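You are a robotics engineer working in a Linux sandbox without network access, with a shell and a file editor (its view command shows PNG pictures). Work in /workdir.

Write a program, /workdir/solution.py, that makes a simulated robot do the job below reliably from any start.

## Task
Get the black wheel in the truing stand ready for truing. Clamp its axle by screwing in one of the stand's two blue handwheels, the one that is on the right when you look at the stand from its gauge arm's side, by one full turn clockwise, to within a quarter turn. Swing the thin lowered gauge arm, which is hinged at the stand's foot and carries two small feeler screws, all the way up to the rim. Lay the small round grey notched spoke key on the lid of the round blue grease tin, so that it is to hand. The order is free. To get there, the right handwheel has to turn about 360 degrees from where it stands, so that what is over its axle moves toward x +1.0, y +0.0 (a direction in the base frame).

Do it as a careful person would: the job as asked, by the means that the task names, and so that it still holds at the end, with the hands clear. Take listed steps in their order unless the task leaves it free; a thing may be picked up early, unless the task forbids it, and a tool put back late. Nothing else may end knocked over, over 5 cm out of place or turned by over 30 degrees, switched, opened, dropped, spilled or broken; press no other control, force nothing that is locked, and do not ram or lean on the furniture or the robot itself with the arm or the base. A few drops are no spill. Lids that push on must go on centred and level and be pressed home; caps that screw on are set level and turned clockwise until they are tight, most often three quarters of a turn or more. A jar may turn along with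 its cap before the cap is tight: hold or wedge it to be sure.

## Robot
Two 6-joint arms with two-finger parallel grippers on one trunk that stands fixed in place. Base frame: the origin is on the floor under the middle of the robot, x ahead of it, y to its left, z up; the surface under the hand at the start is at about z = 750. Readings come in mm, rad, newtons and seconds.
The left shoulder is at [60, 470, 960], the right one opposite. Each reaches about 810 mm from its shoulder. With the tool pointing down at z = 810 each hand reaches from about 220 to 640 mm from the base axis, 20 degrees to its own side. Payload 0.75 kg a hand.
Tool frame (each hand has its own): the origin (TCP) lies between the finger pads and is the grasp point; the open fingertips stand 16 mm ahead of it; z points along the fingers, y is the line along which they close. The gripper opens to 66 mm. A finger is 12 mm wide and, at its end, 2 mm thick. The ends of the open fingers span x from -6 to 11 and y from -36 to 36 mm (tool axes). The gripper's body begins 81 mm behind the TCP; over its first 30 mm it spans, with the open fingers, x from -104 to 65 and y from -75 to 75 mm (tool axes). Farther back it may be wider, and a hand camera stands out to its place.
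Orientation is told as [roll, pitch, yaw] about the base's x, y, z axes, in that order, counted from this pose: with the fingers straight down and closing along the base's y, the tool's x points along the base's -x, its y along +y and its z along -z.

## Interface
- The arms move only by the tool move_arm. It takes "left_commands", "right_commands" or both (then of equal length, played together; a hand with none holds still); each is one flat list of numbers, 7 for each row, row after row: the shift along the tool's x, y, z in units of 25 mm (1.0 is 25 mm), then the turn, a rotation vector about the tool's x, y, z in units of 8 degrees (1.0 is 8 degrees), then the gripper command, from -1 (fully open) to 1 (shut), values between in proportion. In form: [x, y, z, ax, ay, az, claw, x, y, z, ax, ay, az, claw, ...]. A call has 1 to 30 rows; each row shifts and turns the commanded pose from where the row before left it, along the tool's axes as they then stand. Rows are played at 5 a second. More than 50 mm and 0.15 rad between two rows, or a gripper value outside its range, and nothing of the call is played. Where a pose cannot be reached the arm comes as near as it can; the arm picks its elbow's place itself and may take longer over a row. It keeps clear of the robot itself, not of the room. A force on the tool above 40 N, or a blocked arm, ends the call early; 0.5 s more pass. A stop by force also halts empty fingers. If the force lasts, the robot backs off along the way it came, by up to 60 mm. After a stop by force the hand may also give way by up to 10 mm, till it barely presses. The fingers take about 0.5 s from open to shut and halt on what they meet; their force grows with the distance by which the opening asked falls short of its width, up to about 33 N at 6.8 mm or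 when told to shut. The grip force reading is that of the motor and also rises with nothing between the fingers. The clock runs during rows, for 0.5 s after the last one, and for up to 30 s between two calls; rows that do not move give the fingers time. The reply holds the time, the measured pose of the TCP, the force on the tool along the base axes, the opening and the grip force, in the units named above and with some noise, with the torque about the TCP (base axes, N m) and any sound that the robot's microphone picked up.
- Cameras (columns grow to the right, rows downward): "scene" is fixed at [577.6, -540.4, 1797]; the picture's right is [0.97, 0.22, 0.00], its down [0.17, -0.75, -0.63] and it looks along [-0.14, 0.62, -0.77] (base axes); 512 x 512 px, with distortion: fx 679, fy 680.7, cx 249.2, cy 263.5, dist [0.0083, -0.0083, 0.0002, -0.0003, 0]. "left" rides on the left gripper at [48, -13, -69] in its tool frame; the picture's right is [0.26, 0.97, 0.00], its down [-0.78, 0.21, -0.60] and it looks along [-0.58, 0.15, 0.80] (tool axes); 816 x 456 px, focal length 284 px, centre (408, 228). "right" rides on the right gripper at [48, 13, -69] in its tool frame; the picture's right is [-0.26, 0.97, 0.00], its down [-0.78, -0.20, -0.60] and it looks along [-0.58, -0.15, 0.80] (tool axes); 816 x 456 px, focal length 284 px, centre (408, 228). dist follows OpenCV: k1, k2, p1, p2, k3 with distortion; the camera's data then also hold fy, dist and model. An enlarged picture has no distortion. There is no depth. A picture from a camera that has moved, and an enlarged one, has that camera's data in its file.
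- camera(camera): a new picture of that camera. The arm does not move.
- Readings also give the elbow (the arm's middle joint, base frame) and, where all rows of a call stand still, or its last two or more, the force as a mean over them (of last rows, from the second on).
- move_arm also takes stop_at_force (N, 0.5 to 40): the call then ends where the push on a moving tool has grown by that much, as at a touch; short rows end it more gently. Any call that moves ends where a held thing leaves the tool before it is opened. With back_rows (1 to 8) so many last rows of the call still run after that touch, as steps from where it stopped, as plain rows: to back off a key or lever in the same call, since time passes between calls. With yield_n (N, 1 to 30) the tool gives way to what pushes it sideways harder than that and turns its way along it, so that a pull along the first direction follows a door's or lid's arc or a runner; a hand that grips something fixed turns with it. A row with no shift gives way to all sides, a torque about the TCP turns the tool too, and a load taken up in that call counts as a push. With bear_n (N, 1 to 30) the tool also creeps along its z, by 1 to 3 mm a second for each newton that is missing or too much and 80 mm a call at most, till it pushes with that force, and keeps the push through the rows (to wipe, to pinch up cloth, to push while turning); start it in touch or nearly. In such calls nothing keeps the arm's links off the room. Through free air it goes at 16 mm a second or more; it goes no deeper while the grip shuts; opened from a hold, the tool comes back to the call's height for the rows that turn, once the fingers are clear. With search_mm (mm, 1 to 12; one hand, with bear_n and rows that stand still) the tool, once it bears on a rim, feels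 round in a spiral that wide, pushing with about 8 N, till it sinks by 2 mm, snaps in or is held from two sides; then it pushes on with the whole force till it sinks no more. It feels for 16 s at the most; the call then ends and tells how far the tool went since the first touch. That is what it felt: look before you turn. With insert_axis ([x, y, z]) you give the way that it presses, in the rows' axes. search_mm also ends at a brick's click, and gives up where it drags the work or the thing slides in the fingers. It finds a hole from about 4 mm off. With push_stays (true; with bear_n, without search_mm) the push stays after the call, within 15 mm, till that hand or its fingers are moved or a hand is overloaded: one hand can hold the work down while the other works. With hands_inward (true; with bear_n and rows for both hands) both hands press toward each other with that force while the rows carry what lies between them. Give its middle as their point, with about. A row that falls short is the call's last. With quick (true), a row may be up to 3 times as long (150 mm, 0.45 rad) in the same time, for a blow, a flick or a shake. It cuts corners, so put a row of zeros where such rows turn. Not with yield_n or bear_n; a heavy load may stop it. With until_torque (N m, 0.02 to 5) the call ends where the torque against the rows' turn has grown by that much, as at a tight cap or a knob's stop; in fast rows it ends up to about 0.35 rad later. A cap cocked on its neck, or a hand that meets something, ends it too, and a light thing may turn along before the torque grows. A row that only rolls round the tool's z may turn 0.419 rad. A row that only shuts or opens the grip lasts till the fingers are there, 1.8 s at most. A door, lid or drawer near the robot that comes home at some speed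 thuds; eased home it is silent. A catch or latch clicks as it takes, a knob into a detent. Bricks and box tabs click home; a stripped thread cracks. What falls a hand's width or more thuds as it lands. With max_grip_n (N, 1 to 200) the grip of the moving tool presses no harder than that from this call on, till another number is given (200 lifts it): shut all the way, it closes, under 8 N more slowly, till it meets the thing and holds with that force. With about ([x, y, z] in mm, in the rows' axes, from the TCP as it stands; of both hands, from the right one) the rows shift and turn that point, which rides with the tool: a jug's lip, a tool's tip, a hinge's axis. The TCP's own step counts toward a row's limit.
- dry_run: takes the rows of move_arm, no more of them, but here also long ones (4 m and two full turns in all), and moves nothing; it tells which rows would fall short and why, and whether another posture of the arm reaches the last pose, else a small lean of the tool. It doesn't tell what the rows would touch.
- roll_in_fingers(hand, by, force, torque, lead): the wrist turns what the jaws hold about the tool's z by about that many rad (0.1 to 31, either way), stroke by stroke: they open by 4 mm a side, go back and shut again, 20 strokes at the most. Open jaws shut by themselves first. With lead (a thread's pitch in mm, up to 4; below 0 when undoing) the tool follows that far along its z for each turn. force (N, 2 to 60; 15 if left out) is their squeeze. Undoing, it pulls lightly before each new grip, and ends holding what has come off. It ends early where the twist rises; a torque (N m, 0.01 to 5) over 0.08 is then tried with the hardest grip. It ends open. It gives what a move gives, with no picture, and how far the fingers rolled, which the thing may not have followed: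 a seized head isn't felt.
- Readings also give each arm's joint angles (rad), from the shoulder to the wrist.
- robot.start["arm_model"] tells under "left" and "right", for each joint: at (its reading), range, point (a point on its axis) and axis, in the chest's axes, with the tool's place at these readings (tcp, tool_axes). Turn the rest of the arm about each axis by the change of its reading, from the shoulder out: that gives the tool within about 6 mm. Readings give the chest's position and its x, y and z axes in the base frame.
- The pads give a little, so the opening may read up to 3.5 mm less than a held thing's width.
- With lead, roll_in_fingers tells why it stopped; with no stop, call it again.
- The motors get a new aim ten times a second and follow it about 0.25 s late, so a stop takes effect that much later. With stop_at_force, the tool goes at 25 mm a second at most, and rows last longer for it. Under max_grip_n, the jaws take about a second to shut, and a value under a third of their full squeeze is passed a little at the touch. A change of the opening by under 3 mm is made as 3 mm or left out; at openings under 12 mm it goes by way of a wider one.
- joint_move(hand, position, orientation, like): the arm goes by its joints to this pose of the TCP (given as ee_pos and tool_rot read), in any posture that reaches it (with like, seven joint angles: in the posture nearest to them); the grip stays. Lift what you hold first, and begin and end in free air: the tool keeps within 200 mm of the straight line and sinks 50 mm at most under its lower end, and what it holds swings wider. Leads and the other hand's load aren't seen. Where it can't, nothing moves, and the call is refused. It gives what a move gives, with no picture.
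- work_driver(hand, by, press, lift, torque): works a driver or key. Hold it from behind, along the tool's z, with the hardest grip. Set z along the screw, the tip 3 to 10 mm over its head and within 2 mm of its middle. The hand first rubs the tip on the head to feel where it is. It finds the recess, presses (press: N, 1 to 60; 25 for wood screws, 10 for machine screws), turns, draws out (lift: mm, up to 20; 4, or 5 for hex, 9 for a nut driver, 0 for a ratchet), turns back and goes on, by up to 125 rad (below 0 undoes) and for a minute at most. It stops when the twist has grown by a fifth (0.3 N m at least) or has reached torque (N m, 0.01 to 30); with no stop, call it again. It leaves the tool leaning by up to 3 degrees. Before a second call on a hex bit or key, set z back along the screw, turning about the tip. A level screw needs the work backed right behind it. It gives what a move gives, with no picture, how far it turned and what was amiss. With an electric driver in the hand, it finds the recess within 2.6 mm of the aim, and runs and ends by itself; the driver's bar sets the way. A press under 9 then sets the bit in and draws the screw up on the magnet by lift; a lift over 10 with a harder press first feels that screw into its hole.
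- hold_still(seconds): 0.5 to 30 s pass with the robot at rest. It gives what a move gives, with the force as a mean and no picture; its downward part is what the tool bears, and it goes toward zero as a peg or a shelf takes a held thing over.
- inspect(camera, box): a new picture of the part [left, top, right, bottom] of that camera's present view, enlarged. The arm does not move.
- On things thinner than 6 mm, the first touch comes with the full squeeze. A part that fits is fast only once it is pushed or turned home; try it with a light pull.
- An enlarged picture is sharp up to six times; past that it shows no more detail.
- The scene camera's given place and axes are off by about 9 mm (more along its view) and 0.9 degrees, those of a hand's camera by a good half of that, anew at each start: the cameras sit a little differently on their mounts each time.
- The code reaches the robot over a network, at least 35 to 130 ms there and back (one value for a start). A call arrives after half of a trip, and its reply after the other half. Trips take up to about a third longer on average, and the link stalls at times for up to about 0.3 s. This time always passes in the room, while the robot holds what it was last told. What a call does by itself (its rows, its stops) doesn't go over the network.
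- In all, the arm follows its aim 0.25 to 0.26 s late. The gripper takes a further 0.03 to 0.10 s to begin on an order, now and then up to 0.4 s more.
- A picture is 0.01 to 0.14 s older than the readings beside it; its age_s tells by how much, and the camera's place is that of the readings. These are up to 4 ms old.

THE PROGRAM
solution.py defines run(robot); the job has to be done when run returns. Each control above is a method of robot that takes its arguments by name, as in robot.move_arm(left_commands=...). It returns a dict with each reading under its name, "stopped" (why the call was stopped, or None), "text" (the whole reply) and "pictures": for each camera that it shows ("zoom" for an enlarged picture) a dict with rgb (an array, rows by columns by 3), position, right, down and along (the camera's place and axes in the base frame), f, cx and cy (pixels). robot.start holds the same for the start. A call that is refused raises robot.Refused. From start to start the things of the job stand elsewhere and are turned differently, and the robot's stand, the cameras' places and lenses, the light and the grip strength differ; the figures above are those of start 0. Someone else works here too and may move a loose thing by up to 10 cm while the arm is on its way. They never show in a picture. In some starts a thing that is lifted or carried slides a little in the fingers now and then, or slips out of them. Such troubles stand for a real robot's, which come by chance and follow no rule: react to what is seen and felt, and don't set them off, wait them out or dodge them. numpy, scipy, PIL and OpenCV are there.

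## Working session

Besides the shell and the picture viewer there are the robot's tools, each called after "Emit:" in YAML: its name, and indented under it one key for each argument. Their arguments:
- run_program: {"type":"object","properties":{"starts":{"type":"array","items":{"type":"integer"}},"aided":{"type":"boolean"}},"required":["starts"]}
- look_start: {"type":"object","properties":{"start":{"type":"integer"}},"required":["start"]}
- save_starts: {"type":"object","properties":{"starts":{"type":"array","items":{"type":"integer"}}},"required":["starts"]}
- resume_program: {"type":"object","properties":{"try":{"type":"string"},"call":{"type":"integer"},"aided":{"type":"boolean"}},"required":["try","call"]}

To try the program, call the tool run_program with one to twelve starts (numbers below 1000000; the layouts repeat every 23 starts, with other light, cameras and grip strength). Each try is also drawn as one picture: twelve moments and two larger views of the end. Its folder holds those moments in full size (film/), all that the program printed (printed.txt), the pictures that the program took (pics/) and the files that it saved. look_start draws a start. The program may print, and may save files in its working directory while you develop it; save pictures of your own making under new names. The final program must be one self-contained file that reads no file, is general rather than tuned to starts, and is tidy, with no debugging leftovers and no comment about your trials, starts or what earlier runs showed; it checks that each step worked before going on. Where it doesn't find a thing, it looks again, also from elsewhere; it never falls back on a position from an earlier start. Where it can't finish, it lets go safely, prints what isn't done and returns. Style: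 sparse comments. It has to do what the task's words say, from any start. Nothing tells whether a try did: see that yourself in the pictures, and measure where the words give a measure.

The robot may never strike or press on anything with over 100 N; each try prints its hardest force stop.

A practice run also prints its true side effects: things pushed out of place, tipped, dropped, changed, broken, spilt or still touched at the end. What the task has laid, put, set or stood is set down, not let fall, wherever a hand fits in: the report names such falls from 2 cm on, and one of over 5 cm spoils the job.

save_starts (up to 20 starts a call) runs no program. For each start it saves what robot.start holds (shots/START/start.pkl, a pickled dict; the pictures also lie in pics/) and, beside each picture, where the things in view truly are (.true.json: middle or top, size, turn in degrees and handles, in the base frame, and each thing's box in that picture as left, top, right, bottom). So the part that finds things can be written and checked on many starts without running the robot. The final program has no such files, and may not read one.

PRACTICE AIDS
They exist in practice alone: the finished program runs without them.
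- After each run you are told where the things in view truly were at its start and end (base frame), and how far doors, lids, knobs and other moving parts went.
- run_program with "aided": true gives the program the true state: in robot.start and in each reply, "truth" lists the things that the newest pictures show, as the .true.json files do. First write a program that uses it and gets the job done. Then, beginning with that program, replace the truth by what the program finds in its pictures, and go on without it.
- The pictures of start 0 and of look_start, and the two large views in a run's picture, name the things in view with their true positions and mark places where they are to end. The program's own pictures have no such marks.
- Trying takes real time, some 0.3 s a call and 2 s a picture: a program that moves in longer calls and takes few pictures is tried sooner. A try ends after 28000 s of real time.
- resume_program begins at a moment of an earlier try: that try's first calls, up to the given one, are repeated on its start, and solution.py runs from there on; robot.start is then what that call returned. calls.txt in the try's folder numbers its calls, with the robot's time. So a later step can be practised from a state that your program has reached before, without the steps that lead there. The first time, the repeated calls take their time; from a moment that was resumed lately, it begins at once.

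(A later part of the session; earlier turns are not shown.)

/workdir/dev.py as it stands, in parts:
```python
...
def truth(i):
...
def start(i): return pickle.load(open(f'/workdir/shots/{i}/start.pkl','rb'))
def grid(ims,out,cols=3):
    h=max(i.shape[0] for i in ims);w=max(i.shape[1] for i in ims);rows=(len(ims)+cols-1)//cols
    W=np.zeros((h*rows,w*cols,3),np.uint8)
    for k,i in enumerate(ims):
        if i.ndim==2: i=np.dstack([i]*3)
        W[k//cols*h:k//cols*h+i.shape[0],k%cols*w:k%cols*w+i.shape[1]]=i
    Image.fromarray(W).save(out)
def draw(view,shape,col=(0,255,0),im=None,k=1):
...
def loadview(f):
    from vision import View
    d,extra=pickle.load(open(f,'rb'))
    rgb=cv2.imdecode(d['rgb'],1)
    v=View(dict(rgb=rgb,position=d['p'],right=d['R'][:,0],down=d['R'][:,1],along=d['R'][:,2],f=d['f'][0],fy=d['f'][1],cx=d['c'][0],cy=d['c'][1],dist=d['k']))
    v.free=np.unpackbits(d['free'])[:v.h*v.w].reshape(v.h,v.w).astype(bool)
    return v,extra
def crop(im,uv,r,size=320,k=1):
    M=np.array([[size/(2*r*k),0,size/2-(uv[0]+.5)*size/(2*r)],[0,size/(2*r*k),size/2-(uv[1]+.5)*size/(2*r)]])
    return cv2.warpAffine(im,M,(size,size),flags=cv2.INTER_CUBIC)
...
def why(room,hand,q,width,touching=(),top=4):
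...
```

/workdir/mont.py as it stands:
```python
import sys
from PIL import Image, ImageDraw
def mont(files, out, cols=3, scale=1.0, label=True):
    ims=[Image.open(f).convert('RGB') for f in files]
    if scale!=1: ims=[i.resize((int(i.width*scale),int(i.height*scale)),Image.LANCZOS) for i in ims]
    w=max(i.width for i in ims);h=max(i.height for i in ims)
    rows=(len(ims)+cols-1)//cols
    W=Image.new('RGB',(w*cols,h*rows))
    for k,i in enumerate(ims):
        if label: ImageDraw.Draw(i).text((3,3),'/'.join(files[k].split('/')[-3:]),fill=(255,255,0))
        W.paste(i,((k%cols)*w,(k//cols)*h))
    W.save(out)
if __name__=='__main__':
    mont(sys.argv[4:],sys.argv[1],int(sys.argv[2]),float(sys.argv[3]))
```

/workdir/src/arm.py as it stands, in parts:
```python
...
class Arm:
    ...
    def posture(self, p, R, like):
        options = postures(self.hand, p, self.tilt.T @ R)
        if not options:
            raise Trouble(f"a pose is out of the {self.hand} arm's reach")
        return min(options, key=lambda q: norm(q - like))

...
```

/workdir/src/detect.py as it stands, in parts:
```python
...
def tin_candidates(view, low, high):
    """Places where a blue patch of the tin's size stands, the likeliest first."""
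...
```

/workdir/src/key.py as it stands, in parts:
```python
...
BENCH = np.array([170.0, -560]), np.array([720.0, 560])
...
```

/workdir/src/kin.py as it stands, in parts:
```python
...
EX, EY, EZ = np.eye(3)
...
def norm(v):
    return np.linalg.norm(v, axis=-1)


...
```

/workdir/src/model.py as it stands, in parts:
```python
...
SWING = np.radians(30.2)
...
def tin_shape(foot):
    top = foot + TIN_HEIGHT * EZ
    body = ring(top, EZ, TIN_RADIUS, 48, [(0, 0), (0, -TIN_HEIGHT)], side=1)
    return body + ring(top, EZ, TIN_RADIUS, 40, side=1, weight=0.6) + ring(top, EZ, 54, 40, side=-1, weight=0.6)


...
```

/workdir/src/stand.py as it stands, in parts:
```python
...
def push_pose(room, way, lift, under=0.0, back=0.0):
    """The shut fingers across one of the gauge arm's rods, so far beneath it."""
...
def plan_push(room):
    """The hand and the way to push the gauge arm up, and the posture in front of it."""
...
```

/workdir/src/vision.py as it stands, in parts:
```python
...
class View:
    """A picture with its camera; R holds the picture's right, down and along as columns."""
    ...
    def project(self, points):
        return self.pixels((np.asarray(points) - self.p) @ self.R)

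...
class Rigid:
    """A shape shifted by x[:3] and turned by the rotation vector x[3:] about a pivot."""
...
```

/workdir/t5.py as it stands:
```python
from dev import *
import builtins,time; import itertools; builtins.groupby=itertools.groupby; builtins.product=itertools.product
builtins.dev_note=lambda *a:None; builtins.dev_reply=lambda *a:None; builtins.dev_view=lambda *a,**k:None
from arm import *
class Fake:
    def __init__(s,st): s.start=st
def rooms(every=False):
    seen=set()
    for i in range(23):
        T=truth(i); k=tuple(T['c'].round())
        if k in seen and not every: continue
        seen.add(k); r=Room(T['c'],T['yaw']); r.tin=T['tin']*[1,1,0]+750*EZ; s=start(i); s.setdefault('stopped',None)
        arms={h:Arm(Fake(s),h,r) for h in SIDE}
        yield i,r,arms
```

```bash
cd /workdir && cat src/room.py && cat dev.py && cat sh.sh && ls runs | tail -5 && ls runs/019_start5 && nproc
```

```text
from model import *

BODY_BALLS = np.array([[0, 0, -168, 40], [0, 0, -132, 40], [-52, 0, -112, 30], [-86, 0, -111, 34], [50, 0, -86, 26]]
                      + [[x, y, -97, 23] for x in (-12, 12) for y in (-56, -19, 19, 56)], float)
FINGER_BALLS = np.array([[3, 1, 11, 6], [2, 4, 0, 9], [1, 8, -16, 13], [0, 14, -38, 19], [0, 18, -64, 23]], float)
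JOINT_WEIGHTS = np.array([1, 1, 0.8, 0.35, 0.4, 0.25])


def arm_balls(hand, q, width):
    """Centres and radii of balls that cover the arm: 9 for the links, then the hand, the fingers last."""
    upper, elbow, wrist, tcp, R = links(hand, np.atleast_2d(q))
    fingers = [(FINGER_BALLS + [0, width / 2, 0, 0]) * [1, side, 1, 1] for side in (1, -1)]
    tool = np.vstack([BODY_BALLS, *fingers])
    centres = [shoulder(hand) + upper[:, :, 2] * s for s in (110, 200, 285)]
    centres += [elbow + (wrist - elbow) * s for s in np.linspace(0, 1, 6)]
    centres = np.concatenate([np.stack(centres, 1), tcp[:, None] + tool[:, :3] @ R.transpose(0, 2, 1)], 1)
    return centres, np.r_[np.full(9, 38.0), tool[:, 3]]


def beyond(*excess):
    e = np.stack(excess)
    return np.sqrt((np.maximum(e, 0) ** 2).sum(0)) + np.minimum(e.max(0), 0)


def from_segment(points, a, b):
    s = np.clip((points - a) @ (b - a) / np.dot(b - a, b - a), 0, 1)
    return norm(points - a - s[..., None] * (b - a))


class Room:
    """What is known of the bench, in the coordinates of the arms' readings."""

    def __init__(self, middle, yaw):
        self.middle, self.axes = middle, stand_axes(yaw)
        self.yaw, self.lift, self.tin = yaw, 0.0, None
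        self.arms = {}

    def place(self, local):
        return self.middle + local @ self.axes.T

    def distances(self, points, hand):
        local = (points - self.middle) @ self.axes
        u, v, w = np.moveaxis(local, -1, 0)
        x, y, z = np.moveaxis(points, -1, 0)
        r = np.hypot(u, w)
        rods = [swung(rod, self.lift) for rod in RODS.values()]
        parts = {
            "wheel": beyond(r - RIM_RADIUS, np.abs(v) - 15 - 20 * np.clip(1 - r / RIM_RADIUS, 0, 1)),
            "posts": beyond(np.abs(u) - 18, np.abs(v - 7) - 120, w - 18),
            "handwheel": beyond(r - 42, np.abs(v - RIGHT_WHEEL[1]) - 10),
            "other handwheel": beyond(r - 42, np.abs(v - LEFT_WHEEL[1]) - 15),
            "rods": np.min([from_segment(local, a, b) for rod in rods for a, b in zip(rod, rod[1:])], 0) - 3,
            "feelers": from_segment(local, *swung(FEELERS, self.lift)) - 11,
            "board": beyond(-u - 128, z - TABLE - 28),
            "clutter": beyond(-u - 100, z - TABLE - 80),
            "clutter right": beyond(-u - 230, v + 280, z - TABLE - 150),
            "clutter left": beyond(-u - 400, 560 - v, z - TABLE - 150),
            "table": z - TABLE,
            "trunk": beyond(x - 175, z - 835),
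            "mounts": beyond(np.hypot(x - 60, np.abs(y) - 470) - np.where(z < 930, 70, 45), z - 990),
            "mast": np.hypot(x + 150, y) - 110,
        }
        if self.tin is not None:
            parts["tin"] = beyond(norm(points[..., :2] - self.tin[:2]) - TIN_RADIUS, z - self.tin[2] - TIN_HEIGHT)
        for other, q in self.arms.items():
            if other != hand:
                _, elbow, wrist, tcp, R = links(other, q)
                bones = [(shoulder(other), elbow, 50), (elbow, wrist, 45), (tcp - 110 * R[:, 2], tcp - 70 * R[:, 2], 100)]
                parts["other arm"] = np.min([from_segment(points, a, b) - size for a, b, size in bones], 0)
        return parts

    def clearance(self, hand, q, width=66.0, touching=()):
        """The least gap (mm) for each posture; the fingers may touch the parts named."""
        centres, radii = arm_balls(hand, q, width)
        parts = self.distances(centres, hand)
        parts["mounts"][:, :3] = np.inf
        parts["itself"] = from_segment_each(centres, shoulder(hand), centres[:, 2]) - 20
        parts["itself"][:, :9] = np.inf
        for name in touching:
            if name in parts:
                parts[name][:, -2 * len(FINGER_BALLS):] = np.inf
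        return np.min([(gap - radii).min(1) for gap in parts.values()], 0)

    def route(self, hand, start, goal, width, margin=55.0):
        """Postures to pass through, joined by straight joint moves; None if no clear way is found."""
        ends = np.minimum(self.clearance(hand, [start, goal], width), margin)
        end_balls = arm_balls(hand, [start, goal], width)[0]

        def rate(vias, steps=12):
            knots = np.concatenate([np.tile(start, (len(vias), 1, 1)), vias, np.tile(goal, (len(vias), 1, 1))], 1)
            s = np.linspace(0, 1, steps, endpoint=False)[:, None]
            q = (knots[:, :-1, None] + s * np.diff(knots, axis=1)[:, :, None]).reshape(-1, 6)
            balls = arm_balls(hand, q, width)[0]
            wanted = np.min([end + 0.25 * norm(balls - b).mean(1) for end, b in zip(ends, end_balls)], 0)
            gap = self.clearance(hand, q, width).reshape(len(vias), -1)
            lack = np.maximum(np.minimum(wanted, margin).reshape(gap.shape) - gap, 0)
            length = norm(np.diff(knots, axis=1) * JOINT_WEIGHTS).sum(1)
            return length + 0.1 * lack.max(1) + 0.3 * lack.mean(1), lack.max(1), gap.min(1)

        straight = start + np.outer([1 / 3, 2 / 3], goal - start)
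        if rate(straight[None], 30)[1][0] < 8:
            return [goal]
        rng = np.random.default_rng(0)
        folded = straight * [1, 0, 0, 1, 1, 1] + [0, -0.8, 1.9, 0, 0, 0]
        best = None
        for vias in (straight, folded, (straight + folded) / 2):
            for spread in (0.4, 0.3, 0.2, 0.15, 0.1, 0.07, 0.05, 0.03):
                noise = (rng.normal(size=(70, 2, 6)) + rng.normal(size=(70, 1, 6))) * spread / JOINT_WEIGHTS ** 0.5
                noise[50:] = (straight - vias) * rng.uniform(0, 0.8, (20, 2, 1))
                trials = np.clip(vias + 0.6 * noise, LIMITS[:, 0] + 0.05, LIMITS[:, 1] - 0.05)
                trials[0] = vias
                vias = trials[rate(trials)[0].argmin()]
            cost, lack, gap = (a[0] for a in rate(vias[None], 40))
            if best is None or cost < best[0]:
                best = cost, gap, vias
            if lack < 8:
                break
        return [*best[2], goal] if best[1] > min(ends.min() - 6, 20) else None


def from_segment_each(points, a, ends):
    d = (ends - a)[:, None]
    s = np.clip(((points - a) * d).sum(-1) / (d * d).sum(-1), 0, 1)
    return norm(points - a - s[..., None] * d)
import sys,json,pickle,glob,os
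sys.path.insert(0,'/workdir/src')
import numpy as np, cv2
from PIL import Image
np.set_printoptions(precision=2,suppress=True,linewidth=200)
def loadpic(f):
    p=json.load(open(f.replace('.png','.json')))
    p={k:(np.array(v) if isinstance(v,list) else v) for k,v in p.items()}
    p['rgb']=np.array(Image.open(f).convert('RGB')); return p
def truth(i):
    i=i%23
    T={}
    for c in ['scene','left','right']:
        for t in json.load(open(f'/workdir/shots/{i}/pics/000_{c}.true.json'))['things']: T.setdefault(t['name'],t)
    h=T['right handwheel']; a=np.array(h['axis']); yaw=0. if abs(a[0])<.1 else -np.pi/4
    v=np.array([-np.sin(yaw),np.cos(yaw),0])
    c=np.array(h['centre'])+139.6*v; c[2]=1098.4
    return dict(c=c,yaw=yaw,key=np.array(T['round spoke key']['centre']),tin=np.array(T['blue grease tin']['centre']),keyyaw=T['round spoke key']['yaw'])
def start(i): return pickle.load(open(f'/workdir/shots/{i}/start.pkl','rb'))
def grid(ims,out,cols=3):
    h=max(i.shape[0] for i in ims);w=max(i.shape[1] for i in ims);rows=(len(ims)+cols-1)//cols
    W=np.zeros((h*rows,w*cols,3),np.uint8)
    for k,i in enumerate(ims):
        if i.ndim==2: i=np.dstack([i]*3)
        W[k//cols*h:k//cols*h+i.shape[0],k%cols*w:k%cols*w+i.shape[1]]=i
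    Image.fromarray(W).save(out)
def draw(view,shape,col=(0,255,0),im=None,k=1):
    from vision import image_outline
    if im is None: im=cv2.resize(view.rgb,None,fx=k,fy=k,interpolation=cv2.INTER_CUBIC)
    _,uv,n,w=image_outline(view,shape)
    for p,q in zip(uv,n):
        if np.abs(p).max()>3000: continue
        t=np.array([-q[1],q[0]])*2; p=(p+.5)*k-.5
        cv2.line(im,tuple(((p-t)*16).astype(int)),tuple(((p+t)*16).astype(int)),col,1,cv2.LINE_AA,4)
    return im
def joint_fit(items,g,keys,widths=(5,4,3,2,2,1.5,1.5,1,1),gs=3.):
    """items: dicts view, make(g,x)->shape, x, sigma"""
    from vision import image_outline,edge_strength
    g=dict(g); g0=dict(g); K=len(keys)
    for width in widths:
        N=K+sum(len(i['x']) for i in items); H=np.zeros((N,N)); b=np.zeros(N); o=K
        for it in items:
            v=it['view']; x=it['x']; P,uv,n,w=image_outline(v,it['make'](g,x)); w=w*v.sees(uv)
            def col(gg,xx,e):
                P2=image_outline(v,it['make'](gg,xx))[1]
                if len(P2)!=len(uv): return np.zeros(len(uv))
                d=((P2-uv)*n).sum(1)/e
                return np.where(np.abs(P2-uv).max(1)<1,d,0)
            J=np.zeros((len(uv),N))
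            for k,key in enumerate(keys): J[:,k]=col({**g,key:g[key]+1e-3},x,1e-3)
            for k in range(len(x)):
                e=it['sigma'][k]*1e-4; xx=x.copy(); xx[k]+=e; J[:,o+k]=col(g,xx,e)
            wd=width*it.get('k',1)
            off,st=edge_strength(v,uv,n,int(2.5*wd)+1); be=st*np.exp(-.5*(off/wd)**2); tot=be.sum(1); sh=be@off/(tot+1e-6)
            ww=w*tot/(tot+.6)/(1+wd**2)
            H+=J.T@(J*ww[:,None]); b+=J.T@(ww*sh)
            s=np.array(it['sigma'])**-2.; H[o:o+len(x),o:o+len(x)]+=np.diag(s); b[o:o+len(x)]+=s*(it.setdefault('x0',x.copy())-x); o+=len(x)
        H[:K,:K]+=np.eye(K)/gs**2; b[:K]+=np.array([g0[k]-g[k] for k in keys])/gs**2
        d=np.linalg.solve(H,b); o=K
        for k,key in enumerate(keys): g[key]+=d[k]
        for it in items: it['x']=it['x']+d[o:o+len(it['x'])]; o+=len(it['x'])
    sd=np.sqrt(np.diag(np.linalg.inv(H))[:K])
    print({k:(round(float(g[k]),1),round(float(s),2)) for k,s in zip(keys,sd)})
    return g
def loadview(f):
    from vision import View
    d,extra=pickle.load(open(f,'rb'))
    rgb=cv2.imdecode(d['rgb'],1)
    v=View(dict(rgb=rgb,position=d['p'],right=d['R'][:,0],down=d['R'][:,1],along=d['R'][:,2],f=d['f'][0],fy=d['f'][1],cx=d['c'][0],cy=d['c'][1],dist=d['k']))
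    v.free=np.unpackbits(d['free'])[:v.h*v.w].reshape(v.h,v.w).astype(bool)
    return v,extra
def crop(im,uv,r,size=320,k=1):
    M=np.array([[size/(2*r*k),0,size/2-(uv[0]+.5)*size/(2*r)],[0,size/(2*r*k),size/2-(uv[1]+.5)*size/(2*r)]])
    return cv2.warpAffine(im,M,(size,size),flags=cv2.INTER_CUBIC)
def jlog(d):
    out=[];f=open(d+'/joints.pkl','rb')
    while True:
        try: out.append(pickle.load(f))
        except EOFError: return out
def why(room,hand,q,width,touching=(),top=4):
    from room import arm_balls
    centres, radii = arm_balls(hand, q, width)
    parts = room.distances(centres, hand)
    parts["mounts"][:, :3] = np.inf
    for name in touching: parts[name][:, -10:] = np.inf
    g=sorted((round(float((v-radii).min())),k,int((v-radii).argmin())) for k,v in parts.items())
    return g[:top]
#!/bin/bash
# brief log of a run dir
grep -v "^view\|arrived\|^route\|^    [lr] .* $\|^      off\|^mount\|middle" $1/dev.txt | cut -c1-${2:-170}
018_start0
018_start16
018_start5
019_start0
019_start5
calls.txt
dev.txt
film
film.png
joints.pkl
pics
printed.txt
solution.py
v01_stand.jpg
v01_stand.pkl
v02_stand.jpg
v02_stand.pkl
v03_stand.jpg
v03_stand.pkl
v04_stand.jpg
v04_stand.pkl
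v05_stand.jpg
v05_stand.pkl
v06_key.jpg
v06_key.pkl
v07_key.jpg
v07_key.pkl
v08_key.jpg
v08_key.pkl
v09_fit.jpg
v09_fit.pkl
2
```

```bash
cd /workdir && ./sh.sh runs/019_start5 | tail -40; cat runs/019_start5/printed.txt | tail; python3 mont.py o.png 2 0.8 runs/019_start5/v06_key.jpg runs/019_start5/v07_key.jpg runs/019_start5/v08_key.jpg runs/019_start5/v09_fit.jpg
```

```text
TRUE right handwheel -360.0
TRUE gauge arm 30.2
TRUE round spoke key [374.0, -242.0, 753.0]
TRUE blue grease tin [511.0, -11.0, 786.0]
push plan right [120.  24. -30.] [-0.5  0.2  2.7 -1.9 -1.2 -0.3]
stand fit [22.6 -0.8 -0.1] [-1.2 -1.6 -1.2] 0.65 0.73 2 gauge 29.57 0.69 1.0
stand fit [ 0.3  4.7 -5.8] [-1.7  0.8 -0.5] 0.71 0.36 1 gauge 31.28 0.71 0.7
TRUE gauge arm 30.4
TRUE gauge arm 6.3
TRUE gauge arm 6.1
TRUE gauge arm 5.7
TRUE gauge arm 6.3
stand fit [-2.5  4.3  7.7] [-0.8 -1.4 -2.8] 0.64 0.74 2 gauge 6.01 0.69 1.0
TRUE gauge arm 1.0
TRUE gauge arm 0.6
TRUE gauge arm 1.0
stand fit [3.8 2.9 0.8] [-0.7 -1.9 -3.2] 0.53 0.73 2 gauge 0.63 0.53 1.0
TRUE gauge arm -0.3
TRUE gauge arm -0.7
TRUE gauge arm -0.4
stand fit [-2.3 -1.9 -0.9] [-1.  -1.7 -3.4] 0.63 0.72 2 gauge -0.65 0.67 0.97
scene key [(array([ 359., -251.,  750.]), np.float32(0.25367224)), (array([684.5, 242.5, 750. ]), np.float32(0.07825801)), (array([ 570.5, -483.5,  750. ]), np.float32(0.
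  key [ 359. -251.  750.] -> [ 369.9 -251.6  753.7] 0.59 [59. 59.  5. 16.  5.  3.]
carry plan right [105. 114.] [ 0.9  0.5  1.7 -0.4  1.2 -0.8]
  key [ 369.9 -251.6  753.7] -> [ 373.5 -251.1  751.3] 0.58 [58. 58. 19.  6.  2.  3.]
  key [ 373.5 -251.1  751.3] -> [ 377.  -248.2  753.1] 0.57 [57.]
TRUE round spoke key [365.0, -244.0, 754.0]
TRUE round spoke key [377.0, -229.0, 786.0]
TRUE round spoke key [364.0, -193.0, 866.0]
TRUE round spoke key [369.0, -182.0, 864.0]
TRUE round spoke key [421.0, -32.0, 883.0]
  fit 128 [510. -20. 750.] [  2.3  -2.9 -13.5] [ 0.7 -2.7] 0.37 0.55
  File "<frozen runpy>", line 203, in _run_module_as_main
  File "<frozen runpy>", line 88, in _run_code
  File "solution.py", line 1406, in run
    Key(robot, arms).lay_on_tin()
    ~~~~~~~~~~~~~~~~~~~~~~~~~~~^^
  File "solution.py", line 1387, in lay_on_tin
    raise Trouble("the grease tin is not where it was")
<run_path>.Trouble: the grease tin is not where it was
```

View /workdir/o.png

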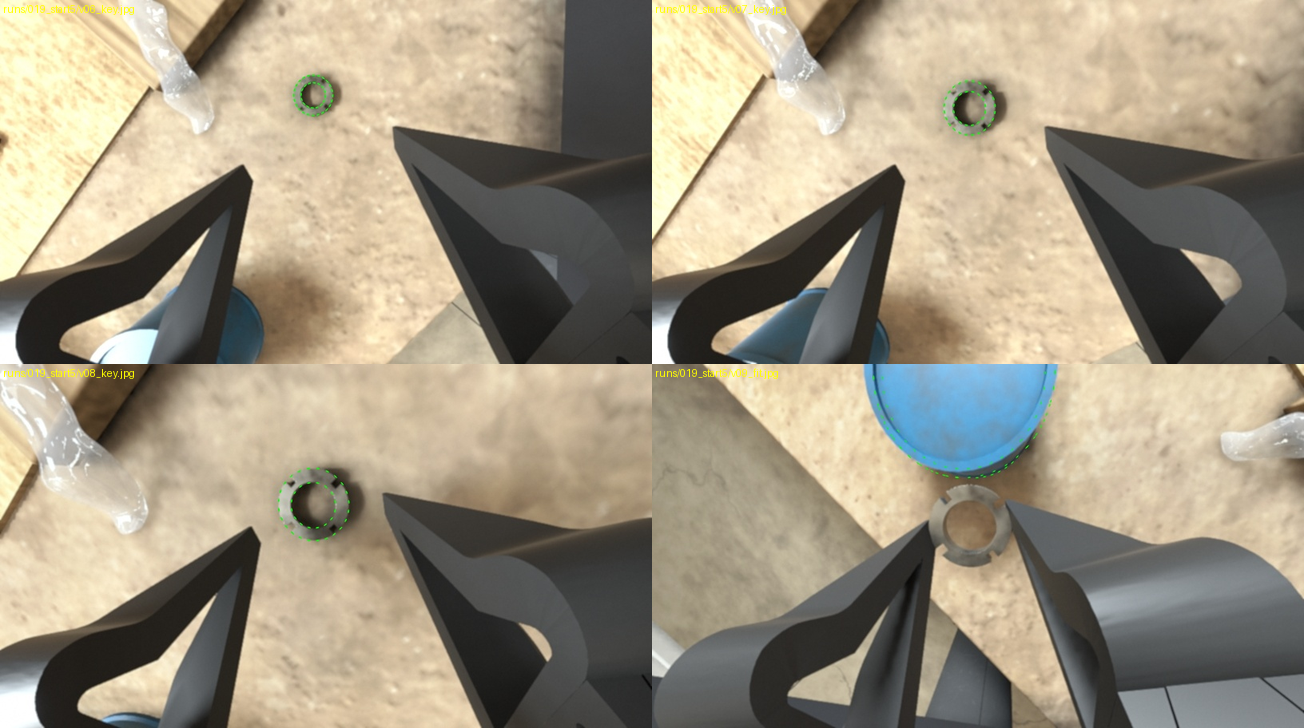

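```bash
cd /workdir && grep -n "scene key" runs/019_start5/dev.txt | cut -c150-; sed -n '/carry plan/,$p' runs/019_start5/dev.txt | cut -c1-200; sed -n '/carry plan/,$p' runs/019_start0/dev.txt | cut -c1-200
```

```text
,  750. ]), np.float32(0.058481306)), (array([587. , 182.5, 750. ]), np.float32(0.052308865))] tin [array([454., -32., 750.])]
carry plan right [105. 114.] [ 0.9  0.5  1.7 -0.4  1.2 -0.8]
route 1 [80.2 58.1]
    r 116.0 [ 361.8 -217.5  835.1] lag [  3.  44. -11.   4.  13.   2.] F [10. 13. -5.] w 65.5  
  arrived [-0.2  0.7 -8.3 -0.5  9.9 -2.2] [0.9 0.5 1.9]
view 7 key
  key [ 369.9 -251.6  753.7] -> [ 373.5 -251.1  751.3] 0.58 [58. 58. 19.  6.  2.  3.]
    r 117.6 [ 367.7 -236.8  787.5] lag [ 3.  2.  2.  1. -3. -4.] F [1. 4. 6.] w 57.7  
      off [-1.6 -1.5 -2.1] [-0.   0.1  0.4]
    r 118.3 [ 369.8 -234.7  788.1] lag [ 2.  7. 12.  0. -7. -4.] F [-11. -10.   2.] w 57.7  
      off [ 0.5  0.6 -1.5] [ 0.2  0.1 -0.1]
view 8 key
  key [ 373.5 -251.1  751.3] -> [ 377.  -248.2  753.1] 0.57 [57.]
    r 119.4 [ 374.8 -241.7  776.6] lag [ 3.  3. -2.  3.  1. -1.] F [2. 4. 5.] w 57.7  
      off [-0.5  0.4  0. ] [ 0.2 -0.  -0.2]
    r 120.6 [ 374.6 -242.5  769.1] lag [  2.  -6.   0.   7.   9. -10.] F [-2.  1. 15.] w 58.1  
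      off [-0.7 -0.4  3.5] [0.  0.2 0.1]
    r 121.5 [ 366.7 -244.   768.7] lag [0. 0. 0. 0. 0. 0.] F [-5. -6.  1.] w 33.9 stopped in row 1 (right hand): the force on the tool passed its limit at 47 N (the readings are from after the stop); 
TRUE round spoke key [365.0, -244.0, 754.0]
    r 122.9 [ 377.2 -229.1  800.6] lag [-4. 23.  8.  2. -0. -9.] F [-2. -4. -9.] w 33.9  
TRUE round spoke key [377.0, -229.0, 786.0]
      off [4.5 3.2 9.2] [ 1.1 -0.7  0.2]
    r 124.5 [ 363.6 -194.   881.4] lag [ 0. 24. 15. -2. -8.  5.] F [ -2.  -3. -10.] w 33.9  
TRUE round spoke key [364.0, -193.0, 866.0]
      off [0.4 2.9 7.8] [ 1.2 -0.9  0.1]
route 1 [61.6 60.6]
    r 125.4 [ 368.3 -182.7  879.6] lag [-3.  5. 13.  1.  3.  3.] F [ -9. -12.   1.] w 33.9  
TRUE round spoke key [369.0, -182.0, 864.0]
    r 128.5 [419.5 -42.1 894.5] lag [-4.  7. 14.  3.  9.  5.] F [-10. -16.   0.] w 33.5  
TRUE round spoke key [421.0, -32.0, 883.0]
  arrived [-0.6  4.8 -0.7  4.7  5.8  3. ] [-0.9 -1.1 -2.9]
view 9 fit
  fit 128 [510. -20. 750.] [  2.3  -2.9 -13.5] [ 0.7 -2.7] 0.37 0.55
carry plan left [180. 114.] [ 1.1  0.7  1.4 -0.5  0.9 -1.8]
route 3 [72.  63.8 82.3 60.4]
    l 56.5 [330.9 122.9 844.7] lag [-3.  3. 13.  1.  6.  8.] F [-9. 13.  2.] w 65.9  
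    l 59.2 [372.2  30.1 831. ] lag [-5. 10.  8.  9.  6.  2.] F [-9. 16.  2.] w 65.9  
  arrived [-1.8  7.8 -7.5  7.1  3.2 -0.1] [ 0.3 -0.3 -2.4]
view 6 key
  key [406.7  30.4 754. ] -> [397.6  22.  755.5] 0.63 [63. 63.  5.  4.]
    l 60.7 [382.2  23.4 792.4] lag [-1.  5. 15. 11.  1. -8.] F [-9. 16.  5.] w 57.9  
      off [ 1.   1.4 -1.4] [ 0.   0.2 -0.1]
view 7 key
  key [397.6  22.  755.5] -> [397.2  23.1 754.4] 0.58 [58.]
    l 61.6 [390.9  23.8 777.8] lag [ 5.  6. 13.  4.  8. -3.] F [-10.  16.   5.] w 57.9  
      off [-0.1  0.7 -0.1] [ 0.4 -0.2  0.1]
    l 62.8 [392.   22.9 768.2] lag [ 4.  4.  9.  1. 10. -0.] F [-10.  13.   9.] w 57.4  
      off [ 1.  -0.2  1.3] [-0.1 -0.1  0.2]
    l 64.0 [392.8  21.7 768.1] lag [ 3.  7.  4.  3.  9. -2.] F [-6. 10.  6.] w 33.8  
TRUE round spoke key [402.0, 33.0, 754.0]
    l 65.4 [382.5  21.8 793.6] lag [-4. 52. -9. -3. -3.  2.] F [ 11. -18.  -8.] w 33.8  
TRUE round spoke key [391.0, 33.0, 780.0]
      off [ 1.7 -1.3  0.9] [-0.3 -0.2 -0. ]
    l 67.0 [343.7  22.9 875.1] lag [-4. 48. -7.  0. -3.  4.] F [ 10. -18.  -5.] w 33.8  
TRUE round spoke key [352.0, 34.0, 861.0]
      off [-0.5 -0.2  0.2] [-0.2  0.2  0.2]
route 3 [71.3 70.6 64.8 60.6]
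    l 71.1 [369.9 280.  900. ] lag [ 5. 35. -5.  4.  4. -9.] F [ 9. -9. -3.] w 33.8  
TRUE round spoke key [371.0, 290.0, 889.0]
  arrived [ 2.  -6.5 -1.6  1.6  0.7 -6.6] [-0.1 -1.3  2.6]
view 8 fit
  fit 128 [386. 308. 750.] [-2.2 -6.9  1.7] [0.2 0.5] 0.75 0.8
    l 73.4 [384.3 296.  848. ] lag [ 1.  8. -8.  4. 10. -5.] F [ 2. -3.  5.] w 33.8  
TRUE round spoke key [385.0, 306.0, 838.0]
      off [-0.1  1.4 -1.1] [0.3 0.3 0.5]
    l 74.8 [385.5 294.8 835.9] lag [ -2.  -4. -11.  -2.  18.   3.] F [ 3. -2. 13.] w 33.8  
TRUE round spoke key [386.0, 306.0, 826.0]
      off [1.1 0.2 4.8] [ 0.3 -0.5  0.3]
    l 76.0 [384.2 293.9 835.6] lag [ 1. -5. -8. -0. 16.  5.] F [ 3. -5. 18.] w 57.1  
TRUE round spoke key [396.0, 305.0, 825.0]
TRUE blue grease tin [390.0, 309.0, 786.0]
    l 77.0 [386.2 293.  851.6] lag [ 2. 40. 11. -1. -7.  5.] F [ -3.   2. -10.] w 57.8  
      off [ 1.8 -1.6  1.5] [-0.4 -0.5 -0.1]
    l 78.4 [385.5 259.8 909.9] lag [-0. 43.  6. -2. -1.  9.] F [-1.  2. -8.] w 65.8  
      off [ 1.1 -2.2  1.7] [-0.2 -0.4  0.1]
view 9 fit
  fit 128 [392.4 296.8 750. ] [1.7 2.6 1.2] [-0.2 -1. ] 0.76 1.0
view 10 key
  key [384.4 300.8 819.7] -> [398.7 295.8 820.5] 0.91 [ 9. 91.]
laid [392.9 299.6 751.2] [398.7 295.8 820.5]
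route 1 [ 71.1 190.8]
    l 82.9 [ 300.3  470.8 1159.9] lag [  2.  26.  10.  -4.  -1. -11.] F [ 0. -1. -9.] w 65.8  
  arrived [-0.5 -2.9 -5.1 -1.8  1.6 -9.1] [-0.4  0.5  2.1]
```

```bash
cd /workdir && cat > t14.py <<'EOF'
from dev import *
from key import *
ims=[]
for i in range(40):
    s=start(i); T=truth(i); v=View(s['pictures']['scene'])
    c=tin_candidates(v,*BENCH)
    e=(c[0]-T['tin'])[:2] if c else None
    print(i,len(c),e,end=' | ' if i%4<3 else '\n')
    if e is None or norm(e)>30:
        ims.append(crop(draw(v,tin_shape(c[0])),v.project(T['tin']),90))
grid(ims,'o.png',4)
EOF
python3 t14.py; cat t6.py | head -30
```

```text
0 1 [-12.   6.] | 1 1 [  5. -15.] | 2 1 [-16.  -8.] | 3 1 [-8. -8.]
4 1 [ 4. 15.] | 5 1 [-57. -21.] | 6 1 [ 1. 15.] | 7 1 [ 12. -12.]
8 1 [ -3. -10.] | 9 1 [-19.  -3.] | 10 1 [ 16. -12.] | 11 1 [ 0. 21.]
12 1 [ 12. -28.] | 13 1 [-1. 10.] | 14 1 [-2. 16.] | 15 1 [-4. 15.]
16 1 [ 13. -20.] | 17 1 [ 3. 19.] | 18 1 [10.  8.] | 19 1 [-11. -15.]
20 1 [-2.  3.] | 21 1 [-4. 39.] | 22 1 [17.  0.] | 23 1 [  4. -10.]
24 1 [21. 17.] | 25 1 [12. -4.] | 26 1 [20. 24.] | 27 1 [-24.  -9.]
28 1 [-25. -25.] | 29 1 [13.  7.] | 30 1 [-16. -16.] | 31 1 [9. 2.]
32 1 [13.  1.] | 33 1 [-4. -8.] | 34 1 [  4. -15.] | 35 1 [12.  0.]
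36 1 [-13. -18.] | 37 1 [-2.  8.] | 38 1 [4. 7.] | 39 1 [  9. -28.]
from t5 import *
from stand import *
for i,r,A in rooms():
    t=time.time()
    try: way,q=plan_push(r)
    except Trouble as e: print(i,e); continue
    h=way[0]
    g=[why(r,h,q,66,top=1)[0]]
    for st in [(0,18,0),(SWING/2,0,0),(SWING,-5,0),(SWING,20,70)]:
        r.lift=st[0]; g.append(why(r,h,A[h].posture(*push_pose(r,way,*st),q),0,('rods','wheel'),1)[0])
    print(i,h,np.degrees(way[1:]),q,g,round(time.time()-t,1))
```

View /workdir/o.png

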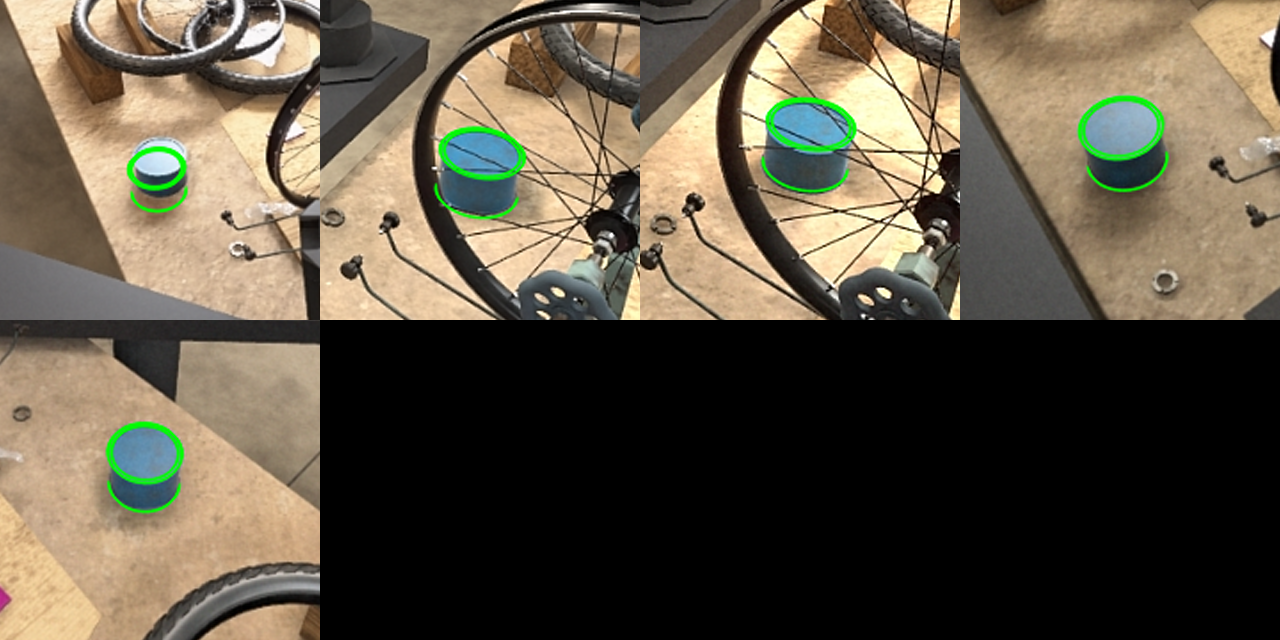

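```bash
cd /workdir && cat t5.py | head -30; cat > t15.py <<'EOF'
from t5 import *
from stand import *
for i,r,A in rooms():
    try: way,q=plan_push(r)
    except Trouble as e: print(i,e); continue
    h=way[0]; g=[]
    for st in [(0,18,78),(0,18,0),(SWING/2,0,0),(SWING,20,70)]:
        r.lift=st[0]; qq=A[h].posture(*push_pose(r,way,*st),q)
        g.append([x[0] for x in why(r,h,qq,0,('rods','wheel'),30) if x[1]=='tin'][0])
    print(i,h,np.degrees(way[1:]),g)
EOF
python3 t15.py
```

```text
from dev import *
import builtins,time; import itertools; builtins.groupby=itertools.groupby; builtins.product=itertools.product
builtins.dev_note=lambda *a:None; builtins.dev_reply=lambda *a:None; builtins.dev_view=lambda *a,**k:None
from arm import *
class Fake:
    def __init__(s,st): s.start=st
def rooms(every=False):
    seen=set()
    for i in range(23):
        T=truth(i); k=tuple(T['c'].round())
        if k in seen and not every: continue
        seen.add(k); r=Room(T['c'],T['yaw']); r.tin=T['tin']*[1,1,0]+750*EZ; s=start(i); s.setdefault('stopped',None)
        arms={h:Arm(Fake(s),h,r) for h in SIDE}
        yield i,r,arms
0 left [-100.   24.    0.] [40, 67, 117, 138]
1 right [70.  8. 30.] [241, 182, 210, 279]
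3 right [70.  8. 30.] [276, 210, 234, 307]
5 right [120.  24.   0.] [358, 290, 305, 387]
6 left [-90.  16.   0.] [42, 54, 124, 131]
7 right [70.  8. 30.] [250, 177, 200, 278]
9 left [-90.  16.   0.] [47, 55, 124, 132]
10 right [70.  8. 30.] [222, 149, 175, 254]
15 right [120.  24.   0.] [314, 249, 263, 343]
18 right [120.  24.   0.] [307, 241, 256, 338]
```

```bash
cd /workdir && cat > t16.py <<'EOF'
from dev import *
from key import *
ims=[]
for f in ['runs/019_start5/v09_fit.pkl','runs/019_start0/v08_fit.pkl','runs/019_start0/v09_fit.pkl']:
    v,e=loadview(f); body=Rigid(tin_shape(e['foot']),e['foot'])
    im=draw(v,body(e['x']),k=2)
    uv=v.project(e['foot']+60*EZ)
    ims.append(crop(im,uv,190,640,2))
grid(ims,'o.png',3)
EOF
python3 t16.py
```

```text
(no output)
```

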